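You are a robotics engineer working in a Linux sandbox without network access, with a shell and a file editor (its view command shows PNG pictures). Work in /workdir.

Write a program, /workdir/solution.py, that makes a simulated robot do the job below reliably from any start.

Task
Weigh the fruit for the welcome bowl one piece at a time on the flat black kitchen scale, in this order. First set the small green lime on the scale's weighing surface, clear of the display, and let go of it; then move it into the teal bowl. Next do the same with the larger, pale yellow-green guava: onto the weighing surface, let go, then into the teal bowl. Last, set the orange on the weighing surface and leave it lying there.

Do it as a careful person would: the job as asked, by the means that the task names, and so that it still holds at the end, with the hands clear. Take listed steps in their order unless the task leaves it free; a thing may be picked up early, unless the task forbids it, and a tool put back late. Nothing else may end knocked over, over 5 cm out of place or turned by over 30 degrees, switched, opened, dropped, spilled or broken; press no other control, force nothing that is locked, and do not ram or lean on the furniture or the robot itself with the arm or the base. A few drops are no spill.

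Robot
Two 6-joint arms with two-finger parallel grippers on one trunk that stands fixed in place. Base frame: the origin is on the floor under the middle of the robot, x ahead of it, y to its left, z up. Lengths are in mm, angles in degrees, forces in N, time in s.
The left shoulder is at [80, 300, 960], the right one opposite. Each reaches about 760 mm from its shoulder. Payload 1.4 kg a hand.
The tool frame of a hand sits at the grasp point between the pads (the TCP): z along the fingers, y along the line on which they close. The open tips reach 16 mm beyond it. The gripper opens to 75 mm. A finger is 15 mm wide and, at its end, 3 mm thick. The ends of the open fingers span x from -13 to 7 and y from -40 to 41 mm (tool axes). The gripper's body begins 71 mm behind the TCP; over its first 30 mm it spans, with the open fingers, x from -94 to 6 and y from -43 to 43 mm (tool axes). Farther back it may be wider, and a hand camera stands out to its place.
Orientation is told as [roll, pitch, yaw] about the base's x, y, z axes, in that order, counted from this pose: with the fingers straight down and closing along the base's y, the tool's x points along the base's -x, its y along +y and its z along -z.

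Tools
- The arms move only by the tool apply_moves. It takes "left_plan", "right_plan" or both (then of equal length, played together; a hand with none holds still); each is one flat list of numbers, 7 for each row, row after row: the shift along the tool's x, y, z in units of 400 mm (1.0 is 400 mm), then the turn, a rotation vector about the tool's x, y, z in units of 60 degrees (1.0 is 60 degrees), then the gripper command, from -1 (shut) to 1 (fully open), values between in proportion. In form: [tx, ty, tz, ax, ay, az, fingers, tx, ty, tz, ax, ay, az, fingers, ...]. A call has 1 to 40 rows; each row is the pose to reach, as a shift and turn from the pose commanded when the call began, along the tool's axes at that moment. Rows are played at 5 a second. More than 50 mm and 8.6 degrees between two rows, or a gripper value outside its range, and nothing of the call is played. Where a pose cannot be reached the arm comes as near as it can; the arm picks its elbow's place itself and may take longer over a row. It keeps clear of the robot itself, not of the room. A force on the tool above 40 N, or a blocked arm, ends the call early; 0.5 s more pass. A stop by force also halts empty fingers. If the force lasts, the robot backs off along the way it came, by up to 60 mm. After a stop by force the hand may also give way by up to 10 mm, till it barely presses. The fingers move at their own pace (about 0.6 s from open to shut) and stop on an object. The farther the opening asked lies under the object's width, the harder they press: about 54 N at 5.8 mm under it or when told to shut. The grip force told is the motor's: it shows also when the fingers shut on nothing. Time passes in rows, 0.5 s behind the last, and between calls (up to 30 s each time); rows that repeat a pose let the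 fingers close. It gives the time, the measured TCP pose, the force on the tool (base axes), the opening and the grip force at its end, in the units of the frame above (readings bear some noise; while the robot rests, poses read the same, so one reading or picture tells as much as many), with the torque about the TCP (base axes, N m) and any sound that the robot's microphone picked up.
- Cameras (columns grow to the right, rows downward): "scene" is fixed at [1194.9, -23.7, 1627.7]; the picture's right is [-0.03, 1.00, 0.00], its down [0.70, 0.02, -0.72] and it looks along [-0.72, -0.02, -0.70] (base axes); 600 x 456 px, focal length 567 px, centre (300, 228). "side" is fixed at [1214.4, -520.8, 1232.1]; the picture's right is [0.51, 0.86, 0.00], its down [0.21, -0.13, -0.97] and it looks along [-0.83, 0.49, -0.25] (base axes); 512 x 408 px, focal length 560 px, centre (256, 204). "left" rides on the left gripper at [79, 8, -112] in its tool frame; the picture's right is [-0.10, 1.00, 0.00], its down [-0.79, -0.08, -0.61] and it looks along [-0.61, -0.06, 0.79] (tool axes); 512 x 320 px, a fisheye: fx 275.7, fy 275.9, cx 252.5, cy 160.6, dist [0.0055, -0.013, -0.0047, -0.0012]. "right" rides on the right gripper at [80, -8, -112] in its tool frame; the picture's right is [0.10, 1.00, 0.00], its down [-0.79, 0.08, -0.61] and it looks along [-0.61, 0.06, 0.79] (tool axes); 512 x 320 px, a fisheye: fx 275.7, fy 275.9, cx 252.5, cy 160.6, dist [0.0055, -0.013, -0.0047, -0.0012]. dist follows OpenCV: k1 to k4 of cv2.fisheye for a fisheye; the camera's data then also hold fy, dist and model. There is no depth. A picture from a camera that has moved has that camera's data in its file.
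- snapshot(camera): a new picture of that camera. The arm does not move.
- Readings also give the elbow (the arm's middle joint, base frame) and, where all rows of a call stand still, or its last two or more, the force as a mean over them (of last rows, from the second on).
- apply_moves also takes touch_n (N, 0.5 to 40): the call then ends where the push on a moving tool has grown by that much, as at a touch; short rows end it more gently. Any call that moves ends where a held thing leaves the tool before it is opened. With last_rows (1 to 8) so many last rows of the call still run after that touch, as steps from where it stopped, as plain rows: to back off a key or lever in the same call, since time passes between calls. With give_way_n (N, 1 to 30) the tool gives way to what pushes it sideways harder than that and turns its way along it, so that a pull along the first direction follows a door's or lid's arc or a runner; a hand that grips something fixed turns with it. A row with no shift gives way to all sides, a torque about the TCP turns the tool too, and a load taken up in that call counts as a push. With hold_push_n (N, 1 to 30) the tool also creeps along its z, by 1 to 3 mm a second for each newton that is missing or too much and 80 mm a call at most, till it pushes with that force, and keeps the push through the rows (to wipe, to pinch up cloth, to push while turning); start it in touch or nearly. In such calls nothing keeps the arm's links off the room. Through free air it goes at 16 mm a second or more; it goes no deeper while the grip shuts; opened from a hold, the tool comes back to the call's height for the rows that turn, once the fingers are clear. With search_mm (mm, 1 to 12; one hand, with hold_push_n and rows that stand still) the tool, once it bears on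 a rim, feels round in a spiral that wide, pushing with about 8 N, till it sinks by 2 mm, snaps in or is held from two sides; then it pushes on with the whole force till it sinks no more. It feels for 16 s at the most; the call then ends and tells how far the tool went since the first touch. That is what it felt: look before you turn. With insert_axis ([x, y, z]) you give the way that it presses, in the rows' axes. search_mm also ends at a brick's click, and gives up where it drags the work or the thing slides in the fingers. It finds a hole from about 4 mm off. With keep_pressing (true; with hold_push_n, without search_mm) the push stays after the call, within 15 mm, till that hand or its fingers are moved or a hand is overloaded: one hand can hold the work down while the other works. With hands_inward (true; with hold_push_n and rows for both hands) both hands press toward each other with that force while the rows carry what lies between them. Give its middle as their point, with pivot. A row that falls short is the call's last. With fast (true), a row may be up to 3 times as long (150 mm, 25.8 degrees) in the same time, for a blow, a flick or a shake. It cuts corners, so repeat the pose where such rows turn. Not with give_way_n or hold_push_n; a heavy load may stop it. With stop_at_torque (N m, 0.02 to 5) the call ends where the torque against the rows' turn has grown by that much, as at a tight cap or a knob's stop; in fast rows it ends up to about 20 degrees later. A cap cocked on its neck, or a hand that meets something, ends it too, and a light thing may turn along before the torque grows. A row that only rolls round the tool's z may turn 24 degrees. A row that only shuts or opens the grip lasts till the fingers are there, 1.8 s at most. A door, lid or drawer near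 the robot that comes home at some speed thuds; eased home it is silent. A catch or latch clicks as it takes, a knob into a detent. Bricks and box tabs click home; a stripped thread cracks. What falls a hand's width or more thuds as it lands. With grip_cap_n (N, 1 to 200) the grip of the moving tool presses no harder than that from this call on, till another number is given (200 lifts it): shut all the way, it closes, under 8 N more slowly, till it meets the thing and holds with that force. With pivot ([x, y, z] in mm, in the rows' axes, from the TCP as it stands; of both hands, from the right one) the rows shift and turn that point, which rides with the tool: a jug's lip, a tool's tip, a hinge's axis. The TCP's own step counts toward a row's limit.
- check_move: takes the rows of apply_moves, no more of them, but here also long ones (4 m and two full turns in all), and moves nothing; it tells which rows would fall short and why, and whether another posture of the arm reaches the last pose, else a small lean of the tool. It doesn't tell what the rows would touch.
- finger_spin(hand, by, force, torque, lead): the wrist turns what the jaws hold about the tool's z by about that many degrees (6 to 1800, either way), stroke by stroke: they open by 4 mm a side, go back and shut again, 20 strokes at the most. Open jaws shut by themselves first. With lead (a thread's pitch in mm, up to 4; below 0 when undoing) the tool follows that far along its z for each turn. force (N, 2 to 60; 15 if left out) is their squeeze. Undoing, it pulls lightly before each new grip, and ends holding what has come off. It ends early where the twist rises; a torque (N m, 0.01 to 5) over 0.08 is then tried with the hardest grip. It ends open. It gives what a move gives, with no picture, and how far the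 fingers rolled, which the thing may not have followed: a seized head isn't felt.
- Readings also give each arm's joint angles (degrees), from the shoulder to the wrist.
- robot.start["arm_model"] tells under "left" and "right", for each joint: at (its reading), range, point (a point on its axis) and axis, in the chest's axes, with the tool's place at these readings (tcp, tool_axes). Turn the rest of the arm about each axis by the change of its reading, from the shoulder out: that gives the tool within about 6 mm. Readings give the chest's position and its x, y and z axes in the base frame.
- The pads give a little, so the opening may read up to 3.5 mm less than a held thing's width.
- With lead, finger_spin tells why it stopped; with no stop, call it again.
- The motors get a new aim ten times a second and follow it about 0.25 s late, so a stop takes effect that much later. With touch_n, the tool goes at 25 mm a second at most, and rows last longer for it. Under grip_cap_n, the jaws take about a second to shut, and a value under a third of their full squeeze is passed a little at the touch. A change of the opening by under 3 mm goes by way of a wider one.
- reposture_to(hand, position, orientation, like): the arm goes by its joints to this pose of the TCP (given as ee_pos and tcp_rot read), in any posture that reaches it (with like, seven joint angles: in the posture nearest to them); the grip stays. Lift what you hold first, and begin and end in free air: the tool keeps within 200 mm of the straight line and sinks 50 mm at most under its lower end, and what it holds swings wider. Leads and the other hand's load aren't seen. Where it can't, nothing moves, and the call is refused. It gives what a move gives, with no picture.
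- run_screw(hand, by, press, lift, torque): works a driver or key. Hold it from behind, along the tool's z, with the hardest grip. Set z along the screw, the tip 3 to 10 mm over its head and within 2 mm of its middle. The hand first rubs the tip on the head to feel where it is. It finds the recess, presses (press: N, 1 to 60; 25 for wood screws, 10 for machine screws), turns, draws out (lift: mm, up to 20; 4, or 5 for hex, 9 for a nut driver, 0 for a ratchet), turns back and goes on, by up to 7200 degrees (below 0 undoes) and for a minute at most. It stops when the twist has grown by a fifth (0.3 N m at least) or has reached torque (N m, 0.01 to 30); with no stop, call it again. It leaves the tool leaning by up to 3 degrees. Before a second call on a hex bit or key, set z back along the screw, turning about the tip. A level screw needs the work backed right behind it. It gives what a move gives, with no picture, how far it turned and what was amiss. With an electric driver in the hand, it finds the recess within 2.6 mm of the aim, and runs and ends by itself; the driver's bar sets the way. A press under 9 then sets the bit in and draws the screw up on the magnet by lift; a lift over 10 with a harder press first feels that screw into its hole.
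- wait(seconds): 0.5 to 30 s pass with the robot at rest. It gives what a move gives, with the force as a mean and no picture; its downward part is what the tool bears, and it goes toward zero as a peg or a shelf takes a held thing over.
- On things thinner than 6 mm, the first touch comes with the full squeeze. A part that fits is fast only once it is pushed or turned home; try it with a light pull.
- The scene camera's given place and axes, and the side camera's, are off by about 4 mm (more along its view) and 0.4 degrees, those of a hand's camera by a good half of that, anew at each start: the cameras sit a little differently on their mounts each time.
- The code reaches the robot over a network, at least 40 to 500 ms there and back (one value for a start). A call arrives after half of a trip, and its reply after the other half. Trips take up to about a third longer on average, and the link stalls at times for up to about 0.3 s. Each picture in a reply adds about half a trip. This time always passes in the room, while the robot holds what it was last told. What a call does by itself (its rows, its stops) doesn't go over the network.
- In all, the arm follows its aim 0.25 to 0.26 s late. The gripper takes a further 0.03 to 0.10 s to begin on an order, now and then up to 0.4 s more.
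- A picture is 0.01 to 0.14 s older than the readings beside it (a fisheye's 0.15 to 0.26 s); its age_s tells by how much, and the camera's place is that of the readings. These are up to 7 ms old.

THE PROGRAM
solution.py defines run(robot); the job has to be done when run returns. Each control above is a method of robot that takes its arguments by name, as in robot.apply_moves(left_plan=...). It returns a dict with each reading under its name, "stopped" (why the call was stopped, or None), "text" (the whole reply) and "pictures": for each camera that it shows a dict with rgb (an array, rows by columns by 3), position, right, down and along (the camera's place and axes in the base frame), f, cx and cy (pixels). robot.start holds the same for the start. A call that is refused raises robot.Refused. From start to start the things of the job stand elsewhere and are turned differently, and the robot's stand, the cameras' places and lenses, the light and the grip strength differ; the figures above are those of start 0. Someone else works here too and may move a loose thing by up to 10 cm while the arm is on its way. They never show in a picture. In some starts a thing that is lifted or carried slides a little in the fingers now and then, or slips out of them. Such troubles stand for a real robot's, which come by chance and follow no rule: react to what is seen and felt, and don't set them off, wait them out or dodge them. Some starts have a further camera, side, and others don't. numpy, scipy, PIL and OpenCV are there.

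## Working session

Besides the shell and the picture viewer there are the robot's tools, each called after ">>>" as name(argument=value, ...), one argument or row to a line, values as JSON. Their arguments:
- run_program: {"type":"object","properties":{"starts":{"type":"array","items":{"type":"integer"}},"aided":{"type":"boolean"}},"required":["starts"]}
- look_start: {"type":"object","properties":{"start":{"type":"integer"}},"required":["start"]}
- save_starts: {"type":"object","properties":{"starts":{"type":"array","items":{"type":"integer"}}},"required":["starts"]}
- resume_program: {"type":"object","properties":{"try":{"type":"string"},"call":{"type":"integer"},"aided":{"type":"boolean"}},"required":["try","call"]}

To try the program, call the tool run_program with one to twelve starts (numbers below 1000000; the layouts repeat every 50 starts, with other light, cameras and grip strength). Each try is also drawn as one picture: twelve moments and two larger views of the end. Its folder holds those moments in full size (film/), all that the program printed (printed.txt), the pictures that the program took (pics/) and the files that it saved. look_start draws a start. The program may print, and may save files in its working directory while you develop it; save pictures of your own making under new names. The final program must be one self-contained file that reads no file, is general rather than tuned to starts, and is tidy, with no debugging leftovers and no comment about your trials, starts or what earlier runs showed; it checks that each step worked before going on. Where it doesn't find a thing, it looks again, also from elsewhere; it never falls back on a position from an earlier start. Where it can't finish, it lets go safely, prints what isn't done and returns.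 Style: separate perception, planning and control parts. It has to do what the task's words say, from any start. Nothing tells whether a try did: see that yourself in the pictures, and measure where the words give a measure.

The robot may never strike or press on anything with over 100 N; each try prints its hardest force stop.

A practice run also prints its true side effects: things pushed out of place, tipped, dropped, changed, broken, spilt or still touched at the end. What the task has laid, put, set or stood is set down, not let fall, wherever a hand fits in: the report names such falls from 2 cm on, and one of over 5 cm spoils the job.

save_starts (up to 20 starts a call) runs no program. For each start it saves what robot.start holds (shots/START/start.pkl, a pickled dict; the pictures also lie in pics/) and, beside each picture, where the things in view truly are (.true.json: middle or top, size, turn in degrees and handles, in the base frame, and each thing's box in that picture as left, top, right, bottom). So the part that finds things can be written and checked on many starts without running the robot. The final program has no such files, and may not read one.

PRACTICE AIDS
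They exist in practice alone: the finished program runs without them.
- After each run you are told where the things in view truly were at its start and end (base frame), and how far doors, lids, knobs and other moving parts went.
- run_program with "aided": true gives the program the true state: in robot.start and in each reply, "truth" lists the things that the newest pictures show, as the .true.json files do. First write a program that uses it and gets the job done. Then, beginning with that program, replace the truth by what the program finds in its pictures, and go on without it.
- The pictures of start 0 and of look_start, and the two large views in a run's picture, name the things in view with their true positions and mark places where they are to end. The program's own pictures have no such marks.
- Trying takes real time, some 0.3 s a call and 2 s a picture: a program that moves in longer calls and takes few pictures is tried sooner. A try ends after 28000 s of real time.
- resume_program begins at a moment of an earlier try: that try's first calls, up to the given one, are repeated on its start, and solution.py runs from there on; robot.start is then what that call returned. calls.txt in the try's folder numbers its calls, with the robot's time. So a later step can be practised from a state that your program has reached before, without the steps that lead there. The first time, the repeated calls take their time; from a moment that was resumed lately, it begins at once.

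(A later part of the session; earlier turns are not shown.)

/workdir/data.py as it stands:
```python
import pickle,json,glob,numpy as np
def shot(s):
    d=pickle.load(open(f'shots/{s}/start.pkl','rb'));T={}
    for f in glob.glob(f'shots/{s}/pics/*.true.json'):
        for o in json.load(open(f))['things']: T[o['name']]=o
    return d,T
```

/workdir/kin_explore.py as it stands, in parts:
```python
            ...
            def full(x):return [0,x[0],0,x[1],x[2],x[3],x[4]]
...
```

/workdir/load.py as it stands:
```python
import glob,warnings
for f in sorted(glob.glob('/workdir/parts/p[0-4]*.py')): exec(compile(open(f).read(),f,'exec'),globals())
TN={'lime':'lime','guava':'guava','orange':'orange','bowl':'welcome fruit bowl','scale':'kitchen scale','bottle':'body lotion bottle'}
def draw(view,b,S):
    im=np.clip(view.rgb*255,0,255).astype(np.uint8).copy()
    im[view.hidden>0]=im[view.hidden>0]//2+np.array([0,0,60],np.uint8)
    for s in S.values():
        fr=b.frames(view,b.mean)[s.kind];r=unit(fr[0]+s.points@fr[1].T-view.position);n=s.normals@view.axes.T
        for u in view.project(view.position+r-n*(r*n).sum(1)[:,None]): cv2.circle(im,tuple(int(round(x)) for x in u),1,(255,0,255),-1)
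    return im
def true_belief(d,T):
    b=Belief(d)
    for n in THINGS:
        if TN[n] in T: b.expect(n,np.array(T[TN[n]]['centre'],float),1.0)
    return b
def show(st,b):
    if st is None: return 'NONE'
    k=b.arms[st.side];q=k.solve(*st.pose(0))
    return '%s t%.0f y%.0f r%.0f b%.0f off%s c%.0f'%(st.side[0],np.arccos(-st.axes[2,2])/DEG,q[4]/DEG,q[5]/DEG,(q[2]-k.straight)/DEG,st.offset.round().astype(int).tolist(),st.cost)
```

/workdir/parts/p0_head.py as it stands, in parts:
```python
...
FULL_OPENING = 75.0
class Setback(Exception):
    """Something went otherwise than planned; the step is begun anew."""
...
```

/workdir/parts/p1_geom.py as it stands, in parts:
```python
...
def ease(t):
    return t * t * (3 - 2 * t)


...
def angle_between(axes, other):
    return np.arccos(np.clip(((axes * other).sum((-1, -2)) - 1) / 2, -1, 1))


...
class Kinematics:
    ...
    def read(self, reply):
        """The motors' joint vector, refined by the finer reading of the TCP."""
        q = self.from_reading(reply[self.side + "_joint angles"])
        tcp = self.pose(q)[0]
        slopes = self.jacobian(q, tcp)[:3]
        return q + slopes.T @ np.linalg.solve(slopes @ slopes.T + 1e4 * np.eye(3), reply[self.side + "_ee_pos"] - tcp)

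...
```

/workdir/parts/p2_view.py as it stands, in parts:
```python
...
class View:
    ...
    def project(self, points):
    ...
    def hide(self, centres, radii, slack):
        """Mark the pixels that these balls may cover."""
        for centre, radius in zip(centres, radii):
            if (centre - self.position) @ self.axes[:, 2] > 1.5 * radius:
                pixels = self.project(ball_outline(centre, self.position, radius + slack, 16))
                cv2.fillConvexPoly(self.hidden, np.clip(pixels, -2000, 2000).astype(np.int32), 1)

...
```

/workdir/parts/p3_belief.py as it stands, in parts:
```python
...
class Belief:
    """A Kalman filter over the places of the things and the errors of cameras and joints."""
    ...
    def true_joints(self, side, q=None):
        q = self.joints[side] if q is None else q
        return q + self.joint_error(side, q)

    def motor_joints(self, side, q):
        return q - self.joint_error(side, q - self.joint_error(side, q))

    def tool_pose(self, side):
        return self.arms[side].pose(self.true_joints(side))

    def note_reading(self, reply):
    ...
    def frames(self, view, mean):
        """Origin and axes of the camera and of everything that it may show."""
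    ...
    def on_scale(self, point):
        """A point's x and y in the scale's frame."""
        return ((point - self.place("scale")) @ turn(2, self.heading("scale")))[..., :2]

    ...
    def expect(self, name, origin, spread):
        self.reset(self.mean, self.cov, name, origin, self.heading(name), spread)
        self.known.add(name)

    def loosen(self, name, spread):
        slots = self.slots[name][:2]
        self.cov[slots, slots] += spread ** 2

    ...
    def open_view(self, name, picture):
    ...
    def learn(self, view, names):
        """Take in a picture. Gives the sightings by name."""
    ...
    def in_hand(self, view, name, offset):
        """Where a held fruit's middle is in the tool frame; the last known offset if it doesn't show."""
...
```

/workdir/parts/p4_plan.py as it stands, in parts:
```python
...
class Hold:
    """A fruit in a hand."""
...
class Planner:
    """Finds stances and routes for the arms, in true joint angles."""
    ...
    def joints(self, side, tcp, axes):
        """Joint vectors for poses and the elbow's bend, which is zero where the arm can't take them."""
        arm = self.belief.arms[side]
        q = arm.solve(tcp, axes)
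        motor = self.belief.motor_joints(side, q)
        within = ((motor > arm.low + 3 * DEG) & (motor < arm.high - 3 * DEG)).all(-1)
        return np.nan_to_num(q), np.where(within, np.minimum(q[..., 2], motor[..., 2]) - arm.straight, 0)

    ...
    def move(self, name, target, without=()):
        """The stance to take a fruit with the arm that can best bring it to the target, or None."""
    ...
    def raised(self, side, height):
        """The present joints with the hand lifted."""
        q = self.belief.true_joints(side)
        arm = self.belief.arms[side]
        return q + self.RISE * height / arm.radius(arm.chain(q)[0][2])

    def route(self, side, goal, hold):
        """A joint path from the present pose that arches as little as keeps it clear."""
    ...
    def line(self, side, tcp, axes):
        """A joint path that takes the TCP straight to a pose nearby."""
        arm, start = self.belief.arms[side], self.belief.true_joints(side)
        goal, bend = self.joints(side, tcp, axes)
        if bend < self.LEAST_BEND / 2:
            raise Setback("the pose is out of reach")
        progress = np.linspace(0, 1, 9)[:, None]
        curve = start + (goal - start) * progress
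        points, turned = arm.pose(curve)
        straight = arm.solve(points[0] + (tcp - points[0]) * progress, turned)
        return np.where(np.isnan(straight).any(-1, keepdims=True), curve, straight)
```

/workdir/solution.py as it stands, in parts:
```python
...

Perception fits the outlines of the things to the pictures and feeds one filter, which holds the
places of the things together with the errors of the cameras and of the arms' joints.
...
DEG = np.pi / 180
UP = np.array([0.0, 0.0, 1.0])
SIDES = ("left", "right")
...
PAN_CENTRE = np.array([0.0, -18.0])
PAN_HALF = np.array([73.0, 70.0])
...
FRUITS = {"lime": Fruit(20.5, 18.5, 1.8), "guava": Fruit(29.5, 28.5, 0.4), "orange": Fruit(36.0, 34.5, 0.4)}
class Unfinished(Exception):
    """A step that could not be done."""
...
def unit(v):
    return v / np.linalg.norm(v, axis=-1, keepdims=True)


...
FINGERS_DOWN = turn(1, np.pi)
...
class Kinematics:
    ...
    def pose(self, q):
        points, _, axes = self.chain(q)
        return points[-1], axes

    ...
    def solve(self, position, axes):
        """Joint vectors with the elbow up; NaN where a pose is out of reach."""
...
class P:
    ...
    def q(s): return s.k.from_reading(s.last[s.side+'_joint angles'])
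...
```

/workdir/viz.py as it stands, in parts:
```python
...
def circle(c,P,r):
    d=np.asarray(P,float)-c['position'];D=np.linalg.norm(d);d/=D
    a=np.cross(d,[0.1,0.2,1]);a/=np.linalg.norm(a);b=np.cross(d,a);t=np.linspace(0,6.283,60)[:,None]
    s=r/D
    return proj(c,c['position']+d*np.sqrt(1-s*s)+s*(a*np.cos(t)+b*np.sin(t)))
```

```bash
cd /workdir && cat > parts/p5_control.py <<'E'
# ======================================================================================
# Control: one arm
# ======================================================================================

class Hand:
    """Plays joint paths on one soft arm and works its gripper."""

    FRICTION = np.array([0.15, 0.4, 0.3, 0.2, 0.2, 0.2]) * DEG
    GRIP_FORCE = 20.0
    HOME = np.array([0, 5, 96, 79, 0, 0]) * DEG

    def __init__(self, robot, belief, side):
        self.robot, self.belief, self.side = robot, belief, side
        self.arm = belief.arms[side]
        self.aim = belief.joints[side].copy()
        self.aim_is_exact = False
        self.lags = np.array([self.FRICTION, -self.FRICTION])    # rest minus aim after turning down, up
        self.fingers = 1.0
        self.hold = None

    @property
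    def width(self):
        return self.belief.openings[self.side]

    @property
    def is_home(self):
        return self.aim_is_exact and np.abs(self.belief.joints[self.side] - self.HOME).max() < 3 * DEG

    def play(self, aims):
        """Send motor joint vectors as rows."""
        for first in range(0, len(aims), 40):
            (origin, frame), (tcp, axes) = self.arm.pose(self.aim), self.arm.pose(aims[first:first + 40])
            turns = Rotation.from_matrix(frame.T @ axes).as_rotvec(degrees=True)
            rows = np.c_[(tcp - origin) @ frame / 400, turns / 60, np.full(len(tcp), self.fingers)]
            reply = self.robot.apply_moves(**{self.side + "_plan": rows.ravel().tolist()}, grip_cap_n=self.GRIP_FORCE)
            self.belief.note_reading(reply)
            if reply["stopped"]:
                self.aim, self.aim_is_exact = self.belief.joints[self.side].copy(), False
                raise Setback(reply["stopped"])
            self.aim = aims[first:first + 40][-1]

    def follow(self, path, step=26.0):
        """Move along true joint vectors, by step mm a row at most, leading each joint by its friction."""
        tcp, axes = self.arm.pose(path)
        lengths = np.maximum(np.linalg.norm(np.diff(tcp, axis=0), axis=1), 260 * angle_between(axes[1:], axes[:-1]))
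        run = np.r_[0, np.cumsum(lengths + 1e-6)]
        count = int(1.5 * run[-1] / step) + 2
        stops = ease(np.arange(1, count + 1) / count) * run[-1]
        goals = self.belief.motor_joints(self.side, np.stack([np.interp(stops, run, q) for q in path.T], -1))
        every = np.arange(6)
        at, aims, rising = self.belief.joints[self.side], [self.aim], np.full(6, -1)
        for goal in goals:
            moving = np.abs(goal - at) > 0.04 * DEG
            rising = np.where(moving, goal > at, rising)
            at = np.where(moving, goal, at)
            aim = np.where(moving, goal - self.lags[rising, every], aims[-1])
            aim[2] = max(aim[2], self.arm.straight + 6 * DEG)
            aims.append(np.clip(aim, self.arm.low + DEG, self.arm.high - DEG))
        self.play(self.within_row_limits(np.array(aims + aims[-1:])))
        moved = rising >= 0
        self.lags[rising[moved], every[moved]] = np.clip(self.belief.joints[self.side] - self.aim, -2 * DEG, 2 * DEG)[moved]

    def within_row_limits(self, aims):
        """The aims after the first, with more between those that lie too far apart."""
        tcp, axes = self.arm.pose(aims)
        sizes = np.maximum(np.linalg.norm(np.diff(tcp, axis=0), axis=1) / 45, angle_between(axes[1:], axes[:-1]) / (8 * DEG))
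        return np.vstack([np.linspace(a, b, int(size) + 2)[1:] for a, b, size in zip(aims, aims[1:], sizes)])

    def stand(self, rows):
        self.play(np.tile(self.aim, (rows, 1)))

    def open(self, width):
        self.fingers = float(np.clip(2 * width / FULL_OPENING - 1, -1, 1))
        self.stand(2)

    def shut(self):
        self.fingers = -1.0
        self.stand(4)

    def holds(self, name):
        return -10 < self.width - 2 * FRUITS[name].radius < 8 and self.width < FULL_OPENING - 1.2

    def reset_aim(self):
        """Go home by the joints, which also makes the commanded pose known."""
        tcp, axes = self.arm.pose(self.HOME)
        angles = Rotation.from_matrix(axes @ FINGERS_DOWN.T).as_euler("xyz", degrees=True)
        self.belief.note_reading(self.robot.reposture_to(hand=self.side, position=tcp.tolist(), orientation=angles.tolist()))
        self.aim, self.aim_is_exact = self.HOME.copy(), True


# ======================================================================================
# Control: the job
# ======================================================================================

class Job:
    """The steps of the task, each done with checks and begun anew after a setback."""

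    STEPS = (("lime", "scale"), ("lime", "bowl"), ("guava", "scale"), ("guava", "bowl"), ("orange", "scale"))
    ATTEMPTS = 8
    VIEWPOINTS = ((25, 400, 10), (33, 480, 25), (0, 400, 10), (50, 400, 15), (-20, 420, 20), (12, 540, 35), (25, 280, 0))

    def __init__(self, robot):
        self.robot = robot
        self.belief = Belief(robot.start)
        self.planner = Planner(self.belief)
        self.hands = {side: Hand(robot, self.belief, side) for side in SIDES}
        self.fixed_cameras = [name for name in ("scene", "side") if name in robot.start["pictures"]]
        self.done = []

    # ---- seeing

    def look(self, *cameras):
        """Take in new pictures. Gives the names of the things that they showed."""
        seen = set()
        for camera in cameras:
            view = self.belief.open_view(camera, self.robot.snapshot(camera=camera)["pictures"][camera])
            names = list(THINGS)
            for hand in self.hands.values():
                if hand.hold:
                    names.remove(hand.hold.name)
                    if camera == hand.side:
                        hand.hold.offset = self.belief.in_hand(view, hand.hold.name, hand.hold.offset)
                    tcp, axes = self.belief.tool_pose(hand.side)
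                    view.hide([tcp + axes @ hand.hold.offset], [FRUITS[hand.hold.name].radius], slack=3)
            seen |= set(self.belief.learn(view, names))
        return seen

    def survey(self, hand, viewpoint):
        self.travel(hand, self.planner.viewpoint(hand.side, *viewpoint))
        return self.look(hand.side)

    def find(self, *names):
        """Look for things with the fixed cameras, then with the hands from place after place."""
        missing = set(names) - self.look("scene")
        if missing:
            missing -= self.look(*self.fixed_cameras[1:])
        for viewpoint in self.VIEWPOINTS:
            for hand in sorted(self.hands.values(), key=lambda hand: hand.is_home):
                if missing:
                    missing -= self.survey(hand, viewpoint)
            if missing and viewpoint == self.VIEWPOINTS[1]:
                self.belief.known -= missing
                missing -= self.look(*self.fixed_cameras)
        if missing:
            raise Unfinished("found no " + " and no ".join(sorted(missing)))

    # ---- moving

    def travel(self, hand, goal):
        for other in self.hands.values():
            if other is not hand:
                self.park(other)
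        hand.follow(self.planner.route(hand.side, goal, hand.hold), 26.0 if hand.hold else 38.0)

    def park(self, hand):
        if not hand.is_home:
            hand.follow(self.planner.route(hand.side, self.belief.true_joints(hand.side, hand.HOME), hand.hold), 38.0)
            if not hand.aim_is_exact:
                hand.reset_aim()

    def rise(self, hand, height):
        hand.follow(np.linspace(self.belief.true_joints(hand.side), self.planner.raised(hand.side, height), 3), 16.0)

    def miss(self, hand, pose):
        """How far the hand is from a pose, along the tool's axes."""
        return (pose[0] - self.belief.tool_pose(hand.side)[0]) @ pose[1]

    def reach(self, hand, pose, tolerance, tries=3):
        """Go straight to a pose and correct what the soft arm leaves over."""
        for _ in range(tries):
            if (np.abs(self.miss(hand, pose)) < tolerance).all():
                return
            hand.follow(self.planner.line(hand.side, *pose), 16.0)

    def stand_off(self, hand, stance, back):
        goal, bend = self.planner.joints(hand.side, *stance.pose(back))
        if bend < self.planner.LEAST_BEND / 2:
            raise Setback("the pose is out of reach")
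        self.travel(hand, goal)

    # ---- taking a fruit

    def follow_fruit(self, hand, name, stance):
        """Set the stance on the fruit as the hand's camera shows it."""
        if name not in self.look(hand.side):
            raise Setback(f"the {name} isn't before the hand")
        if np.linalg.norm(self.belief.place(name) - stance.centre) > 15:
            raise Setback(f"the {name} has moved")
        stance.centre = self.belief.place(name)

    def pick(self, name, target):
        stance = self.plan_pick(name, target)
        hand = self.hands[stance.side]
        for _ in range(3):
            self.stand_off(hand, stance, self.planner.PICK_STAND_OFF)
            if name not in self.look(hand.side):
                self.find(name)
            planned, stance = stance, self.planner.pick(hand.side, name, stance.axes[2])
            if stance is None:
                raise Setback(f"the {name} can't be taken as planned")
            if np.linalg.norm(self.miss(hand, stance.pose(self.planner.PICK_STAND_OFF))) < 30:
                break
        else:
            raise Setback(f"the {name} doesn't stay in place")
        hand.open(stance.opening)
        slack = np.clip((stance.opening - 2 * FRUITS[name].radius) / 4, 0.7, 2.5)
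        for _ in range(4):
            self.reach(hand, stance.pose(44), [3, slack, 5])
            self.follow_fruit(hand, name, stance)
            if (np.abs(self.miss(hand, stance.pose(44))) < [5, 1.4 * slack, 10]).all():
                break
        self.reach(hand, stance.pose(0), [2, 3, 2], tries=2)
        self.follow_fruit(hand, name, stance)
        self.reach(hand, stance.pose(0), [2, 3, 2], tries=2)
        hand.shut()
        if not hand.holds(name):
            raise Setback(f"the fingers missed the {name}")
        tcp, axes = self.belief.tool_pose(hand.side)
        hand.hold = Hold(name, (stance.centre - tcp) @ axes * [1, 0, 1], axes[2])
        self.rise(hand, 28)
        return hand

    def plan_pick(self, name, target):
        stance = self.planner.move(name, target)
        if stance is None:
            raise Unfinished(f"no arm can take the {name} to the {target}")
        return stance

    # ---- setting it down

    def plan_put(self, hand, target):
        stance = self.planner.put(hand.side, hand.hold, target)
        if stance is None:
            raise Unfinished(f"the {hand.hold.name} can't be set down at the {target}")
        return stance

    def put(self, hand, target):
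        name, back = hand.hold.name, self.planner.PUT_STAND_OFF
        stance = self.plan_put(hand, target)
        for _ in range(4):
            self.stand_off(hand, stance, back)
            if target not in self.look("scene", hand.side):
                self.find(target)
            stance = self.plan_put(hand, target)
            if np.linalg.norm(self.miss(hand, stance.pose(back))) < 20:
                break
        else:
            raise Setback(f"the {target} doesn't stay in place")
        before = self.belief.place(target)
        self.reach(hand, stance.pose(14), 3, tries=2)
        self.look(hand.side)
        if not hand.holds(name):
            raise Setback(f"the {name} has slipped")
        shift = self.belief.place(target) - before
        if np.linalg.norm(shift) > 12:
            raise Setback(f"the {target} has moved")
        stance.centre, stance.offset = stance.centre + shift - 3 * UP, hand.hold.offset
        self.reach(hand, stance.pose(0), 2.5, tries=2)
        self.release(hand, stance.opening)
        self.reach(hand, stance.pose(back + 15), 20, tries=1)

    def release(self, hand, opening):
        tcp, axes = self.belief.tool_pose(hand.side)
        self.belief.expect(hand.hold.name, tcp + axes @ hand.hold.offset, 4.0)
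        hand.hold = None
        hand.open(opening)

    def resting_place(self, hand, name):
        """Watch a fruit till it lies still. Gives what it lies on."""
        before = None
        for _ in range(12):
            self.belief.note_reading(self.robot.wait(seconds=1.0))
            self.belief.loosen(name, 5.0)
            if name not in self.look(hand.side):
                self.find(name)
            place = self.belief.place(name)
            if before is not None and np.linalg.norm(place - before) < 2.5:
                break
            before = place
        return self.lies_on(name)

    def lies_on(self, name):
        place = self.belief.place(name)
        carrier = self.belief.carrier(place)
        on_pan = (np.abs(self.belief.on_scale(place) - PAN_CENTRE) < PAN_HALF - 0.6 * FRUITS[name].radius).all()
        return "scale's edge" if carrier == "scale" and not on_pan else carrier

    # ---- the steps

    def recover(self, hand):
        """Free the hand after a setback. A fruit that it has lost is sought anew."""
        if hand.hold and not hand.holds(hand.hold.name):
            self.belief.known.discard(hand.hold.name)
            hand.hold = None
        if not hand.hold:
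            hand.open(FULL_OPENING)
        self.rise(hand, 50)

    def transfer(self, name, target):
        trouble = None
        for _ in range(self.ATTEMPTS):
            try:
                for hand in self.hands.values():
                    if trouble and not hand.is_home:
                        self.recover(hand)
                trouble = None
                hand = next((hand for hand in self.hands.values() if hand.hold), None)
                if hand is None:
                    self.find(name, target)
                    hand = self.pick(name, target)
                self.put(hand, target)
                if self.resting_place(hand, name) == target:
                    return
            except Setback as setback:
                trouble = setback
        raise Unfinished(f"the {name} didn't get to the {target}" + (f" ({trouble})" if trouble else ""))

    def get_ready(self):
        """Raise both hands and see the counter with every camera, which also tells their errors."""
        for hand in self.hands.values():
            hand.reset_aim()
        self.look(*self.fixed_cameras)
        for hand in (self.hands["right"], self.hands["left"]):
            for viewpoint in self.VIEWPOINTS[:2]:
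                self.survey(hand, viewpoint)

    def carry_out(self):
        self.get_ready()
        for step in self.STEPS:
            self.transfer(*step)
            self.done.append(step)
        for hand in self.hands.values():
            self.park(hand)


def run(robot):
    job = Job(robot)
    try:
        job.carry_out()
        print("Done: the lime and the guava are weighed and in the bowl, and the orange lies on the scale.")
    except (Unfinished, Setback, robot.Refused) as trouble:
        print(f"Stopped: {trouble}.")
        print("Not done:", ", ".join(f"{name} to the {target}" for name, target in job.STEPS if (name, target) not in job.done))
E
cat > debug_tail.py <<'E'


# ---------------------------------------------------------------- DEBUG (not in the final file)
import pickle as _pk, time as _tm, functools as _ft
np.set_printoptions(suppress=True, linewidth=200, precision=1)
_TN={'lime':'lime','guava':'guava','orange':'orange','bowl':'welcome fruit bowl','scale':'kitchen scale','bottle':'body lotion bottle'}
_G={'t':0,'truth':{},'n':0,'log':[],'last':None}
_logf=open('log.txt','w')
def _p(*a): print('%6.1f'%_G['t'],*a,file=_logf,flush=True)
class _R:
    def __init__(s,r): s._r=r;s.start=r.start;s.Refused=r.Refused
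    def __getattr__(s,k):
        f=getattr(s._r,k)
        def g(**kw):
            r=f(**kw);_G['n']+=1
            if 'time_s' in r: _G['t']=r['time_s']
            if r.get('truth'): _G['truth']={o['name']:o for o in r['truth']}
            if k!='snapshot':
                _G['last']=r
                for l in r['text'].split('\n'):
                    if not l.startswith(('left_','right_','time_s','chest','stops so far')) and 'joints allow' not in l: _p('   #%d text:'%_G['n'],l[:230])
            return r
        return g
def _wrap(cls,name,pre=None,post=None):
    f=getattr(cls,name)
    def g(*a,**k):
        if pre: pre(*a,**k)
        try: r=f(*a,**k)
        except Setback as e:
            if not getattr(e,'told',0): e.told=1;_p('SETBACK',e);print('setback at %.0f s: %s'%(_G['t'],e))
            raise
        if post: post(r,*a,**k)
        return r
    setattr(cls,name,g)
def _st(st,b):
    if st is None: return 'NONE'
    k=b.arms[st.side];q=k.solve(*st.pose(0))
    return '%s at %s tilt%.0f yaw%.0f roll%.0f bend%.0f off%s way%s c%.0f'%(st.side,st.centre,np.arccos(-st.axes[2,2])/DEG,q[4]/DEG,q[5]/DEG,(q[2]-k.straight)/DEG,st.offset,st.way,st.cost)
def _learned(S,b,view,names):
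    im=np.clip(view.rgb*255,0,255).astype(np.uint8).copy()
    im[view.hidden>0]=im[view.hidden>0]//4*3+np.array([0,0,60],np.uint8)
    for s in S.values():
        fr=b.frames(view,b.mean)[s.kind];r=unit(fr[0]+s.points@fr[1].T-view.position);n=s.normals@view.axes.T
        for u in view.project(view.position+r-n*(r*n).sum(1)[:,None]): cv2.circle(im,tuple(int(round(x)) for x in u),1,(255,0,255),-1)
    cv2.putText(im,'#%d %s %.0fs'%(_G['n'],view.name,_G['t']),(4,18),0,.6,(255,255,0),2)
    cv2.imwrite('v%03d.jpg'%_G['n'],im[...,::-1])
    T=_G['truth']
    _p('  #%d look'%_G['n'],view.name,' '.join(n+('*' if n in S else '')+(str((b.place(n)-T[_TN[n]]['centre']).round().astype(int)[:3 if n in FRUITS else 2].tolist()).replace(' ','') if _TN[n] in T else str(b.place(n).round().astype(int)[:2].tolist()).replace(' ','')) for n in names if n in b.known))
_wrap(Belief,'learn',post=_learned)
_wrap(Belief,'in_hand',post=lambda r,b,v,n,o:_p('   in hand',o,'->',r))
_wrap(Job,'transfer',pre=lambda j,*a:_p('==== TRANSFER',*a))
_wrap(Job,'pick',pre=lambda j,*a:_p('== pick',*a))
_wrap(Job,'put',pre=lambda j,h,t:_p('== put',t,h.hold.offset))
_wrap(Job,'find',pre=lambda j,*a:_p(' find',*a))
_wrap(Job,'recover',pre=lambda j,h:_p('== recover',h.side))
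_wrap(Job,'resting_place',post=lambda r,j,h,n:_p(' rests on',r,j.belief.place(n)))
_wrap(Job,'stand_off',pre=lambda j,h,st,back:_p(' stance',_st(st,j.belief)))
_wrap(Job,'reach',post=lambda r,j,h,pose,*a,**k:_p('  #%d reached, miss'%_G['n'],j.miss(h,pose),'F',_G['last'][h.side+'_wrist_force'],'w',h.width))
_wrap(Hand,'follow',post=lambda r,h,path,*a:_p('   #%d moved %.0f miss'%(_G['n'],np.linalg.norm(np.subtract(*h.arm.pose(path[[0,-1]])[0]))),h.arm.pose(path[-1])[0]-h.belief.tool_pose(h.side)[0],'lag',(h.belief.joints[h.side]-h.aim)/DEG))
_wrap(Hand,'shut',post=lambda r,h:_p('  #%d shut'%_G['n'],h.width,_G['last'][h.side+'_gripper_force']))
_wrap(Hand,'open',post=lambda r,h,w:_p('  #%d open'%_G['n'],h.width))
_run=run
def run(robot):
    t=_tm.time();c=_tm.process_time()
    try: _run(_R(robot))
    finally: print('robot time %.0f s, real %.0f s, cpu %.0f s, calls %d'%(_G['t'],_tm.time()-t,_tm.process_time()-c,_G['n']))
E
cat > build.sh <<'E'
#!/bin/bash
# build.sh [final]
cd /workdir
python - "$@" <<'P'
import glob,sys
s='\n\n'.join(open(f).read().rstrip('\n')+'\n' for f in sorted(glob.glob('parts/p*.py')))
if sys.argv[1:]!=['final']: s+=open('debug_tail.py').read()
for extra in sys.argv[1:]:
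    if extra.endswith('.py'): s+=open(extra).read()
compile(s,'solution.py','exec');open('solution.py','w').write(s);print(len(s.split('\n')),'lines')
P
E
chmod +x build.sh; ./build.sh; python - <<'E'
from load import *
from data import shot
d,T=shot(0);b=Belief(d);P=Planner(b)
np.set_printoptions(suppress=True,precision=1)
print(b.arms['right'].pose(np.array([0, 5, 96, 79, 0, 0]) * DEG)[0])
for v in ((25, 400, 10), (33, 480, 25), (0, 400, 10), (50, 400, 15), (-20, 420, 20), (12, 540, 35), (25, 280, 0)): print(v,P.viewpoint('right',*v)/DEG)
E
```

```text
1474 lines
[ 310.9 -299.9  995. ]
(25, 400, 10) [25.  35.9 42.  92.1 -0.  -0. ]
(33, 480, 25) [33.  41.9 33.5 79.6 -0.  -0. ]
(0, 400, 10) [-0.  35.9 42.  92.1 -0.  -0. ]
(50, 400, 15) [50.  28.3 54.4 82.3 -0.  -0. ]
(-20, 420, 20) [-20.   27.6  56.1  76.3  -0.   -0. ]
(12, 540, 35) [12.  51.9 18.4 74.7 -0.  -0. ]
(25, 280, 0) [25.  13.1 76.2 90.7 -0.  -0. ]
```

```bash
cd /workdir && wc -l parts/* && sed -i 's/VIEWPOINTS = .*/VIEWPOINTS = ((25, 380, 15), (35, 480, 33), (0, 380, 15), (50, 400, 20), (-20, 420, 22), (12, 540, 42), (25, 270, 5))/' parts/p5_control.py && ./build.sh && python - <<'E'
from load import *
from data import shot
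d,T=shot(0);b=Belief(d);P=Planner(b)
np.set_printoptions(suppress=True,precision=1)
for v in ((25, 380, 15), (35, 480, 33), (0, 380, 15), (50, 400, 20), (-20, 420, 22), (12, 540, 42), (25, 270, 5)): print(v,P.viewpoint('right',*v)/DEG)
E
```

```text
   66 parts/p0_head.py
  157 parts/p1_geom.py
  275 parts/p2_view.py
  329 parts/p3_belief.py
  235 parts/p4_plan.py
  343 parts/p5_control.py
 1405 total
1474 lines
(25, 380, 15) [25.  22.5 63.  79.6 -0.  -0. ]
(35, 480, 33) [35.  28.1 59.  59.9 -0.  -0. ]
(0, 380, 15) [-0.  22.5 63.  79.6 -0.  -0. ]
(50, 400, 20) [50.  21.9 64.4 73.7 -0.  -0. ]
(-20, 420, 22) [-20.   25.   60.3  72.7  -0.   -0. ]
(12, 540, 42) [12.  34.5 53.  50.4 -0.  -0. ]
(25, 270, 5) [25.   6.1 83.8 85.1 -0.  -0. ]
```

>>> run_program(
  starts=[1],
  aided=true,
)

```text
start 1: the program ran to its end; ended at 300 s after 155 calls; force stops 0; side effects: none; picture: runs/009_start1/film.png
truly, at the start (base frame, mm): lime middle [516.0, 208.0, 893.0], turned -33.0 degrees; kitchen scale pan top [470.0, 12.0, 893.0], turned 180.0 degrees; welcome fruit bowl middle [719.0, 70.0, 906.0], turned -83.0 degrees; guava middle [632.0, -227.0, 904.0], turned 28.0 degrees; orange middle [483.0, -142.0, 909.0], turned 110.0 degrees; kitchen scale tare button middle [415.0, 116.0, 894.0], slid to -0.0 (shut 0.0, open 2.0); kitchen scale middle [470.0, 30.0, 884.0], turned 180.0 degrees; body lotion bottle middle [620.0, 230.0, 930.0], turned 75.0 degrees; gift basket middle [670.0, 450.0, 897.0], turned 94.0 degrees; rose wine bottle middle [648.0, -472.0, 1036.0], turned 122.0 degrees
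truly, at the end (base frame, mm): lime middle [724.0, 55.0, 899.0], turned -49.0 degrees; kitchen scale pan top [470.0, 12.0, 893.0], turned -180.0 degrees; welcome fruit bowl middle [719.0, 70.0, 906.0], turned -83.0 degrees; guava middle [742.0, 108.0, 910.0], turned 87.0 degrees; orange middle [462.0, 5.0, 927.0], turned 126.0 degrees; kitchen scale tare button middle [415.0, 116.0, 894.0], slid to -0.0 (shut 0.0, open 2.0); body lotion bottle middle [620.0, 230.0, 930.0], turned 75.0 degrees; kitchen scale middle [470.0, 30.0, 884.0], turned -180.0 degrees; rose wine bottle middle [648.0, -472.0, 1036.0], turned 122.0 degrees; gift basket middle [670.0, 450.0, 897.0], turned 94.0 degrees
truly, parts that move: kitchen scale tare button slides from 0 (shut) to 2 (open) mm: -0 at the start, -0 to -0 on the way, -0 at the end; gadget top drawer slides from 0 (shut) to 425 (open) mm: 0 at the start, 0 to 0 on the way, 0 at the end; bowl drawer slides from 0 (shut) to 425 (open) mm: 0 at the start, 0 to 0 on the way, 0 at the end
Done: the lime and the guava are weighed and in the bowl, and the orange lies on the scale.
robot time 300 s, real 726 s, cpu 53 s, calls 155
```

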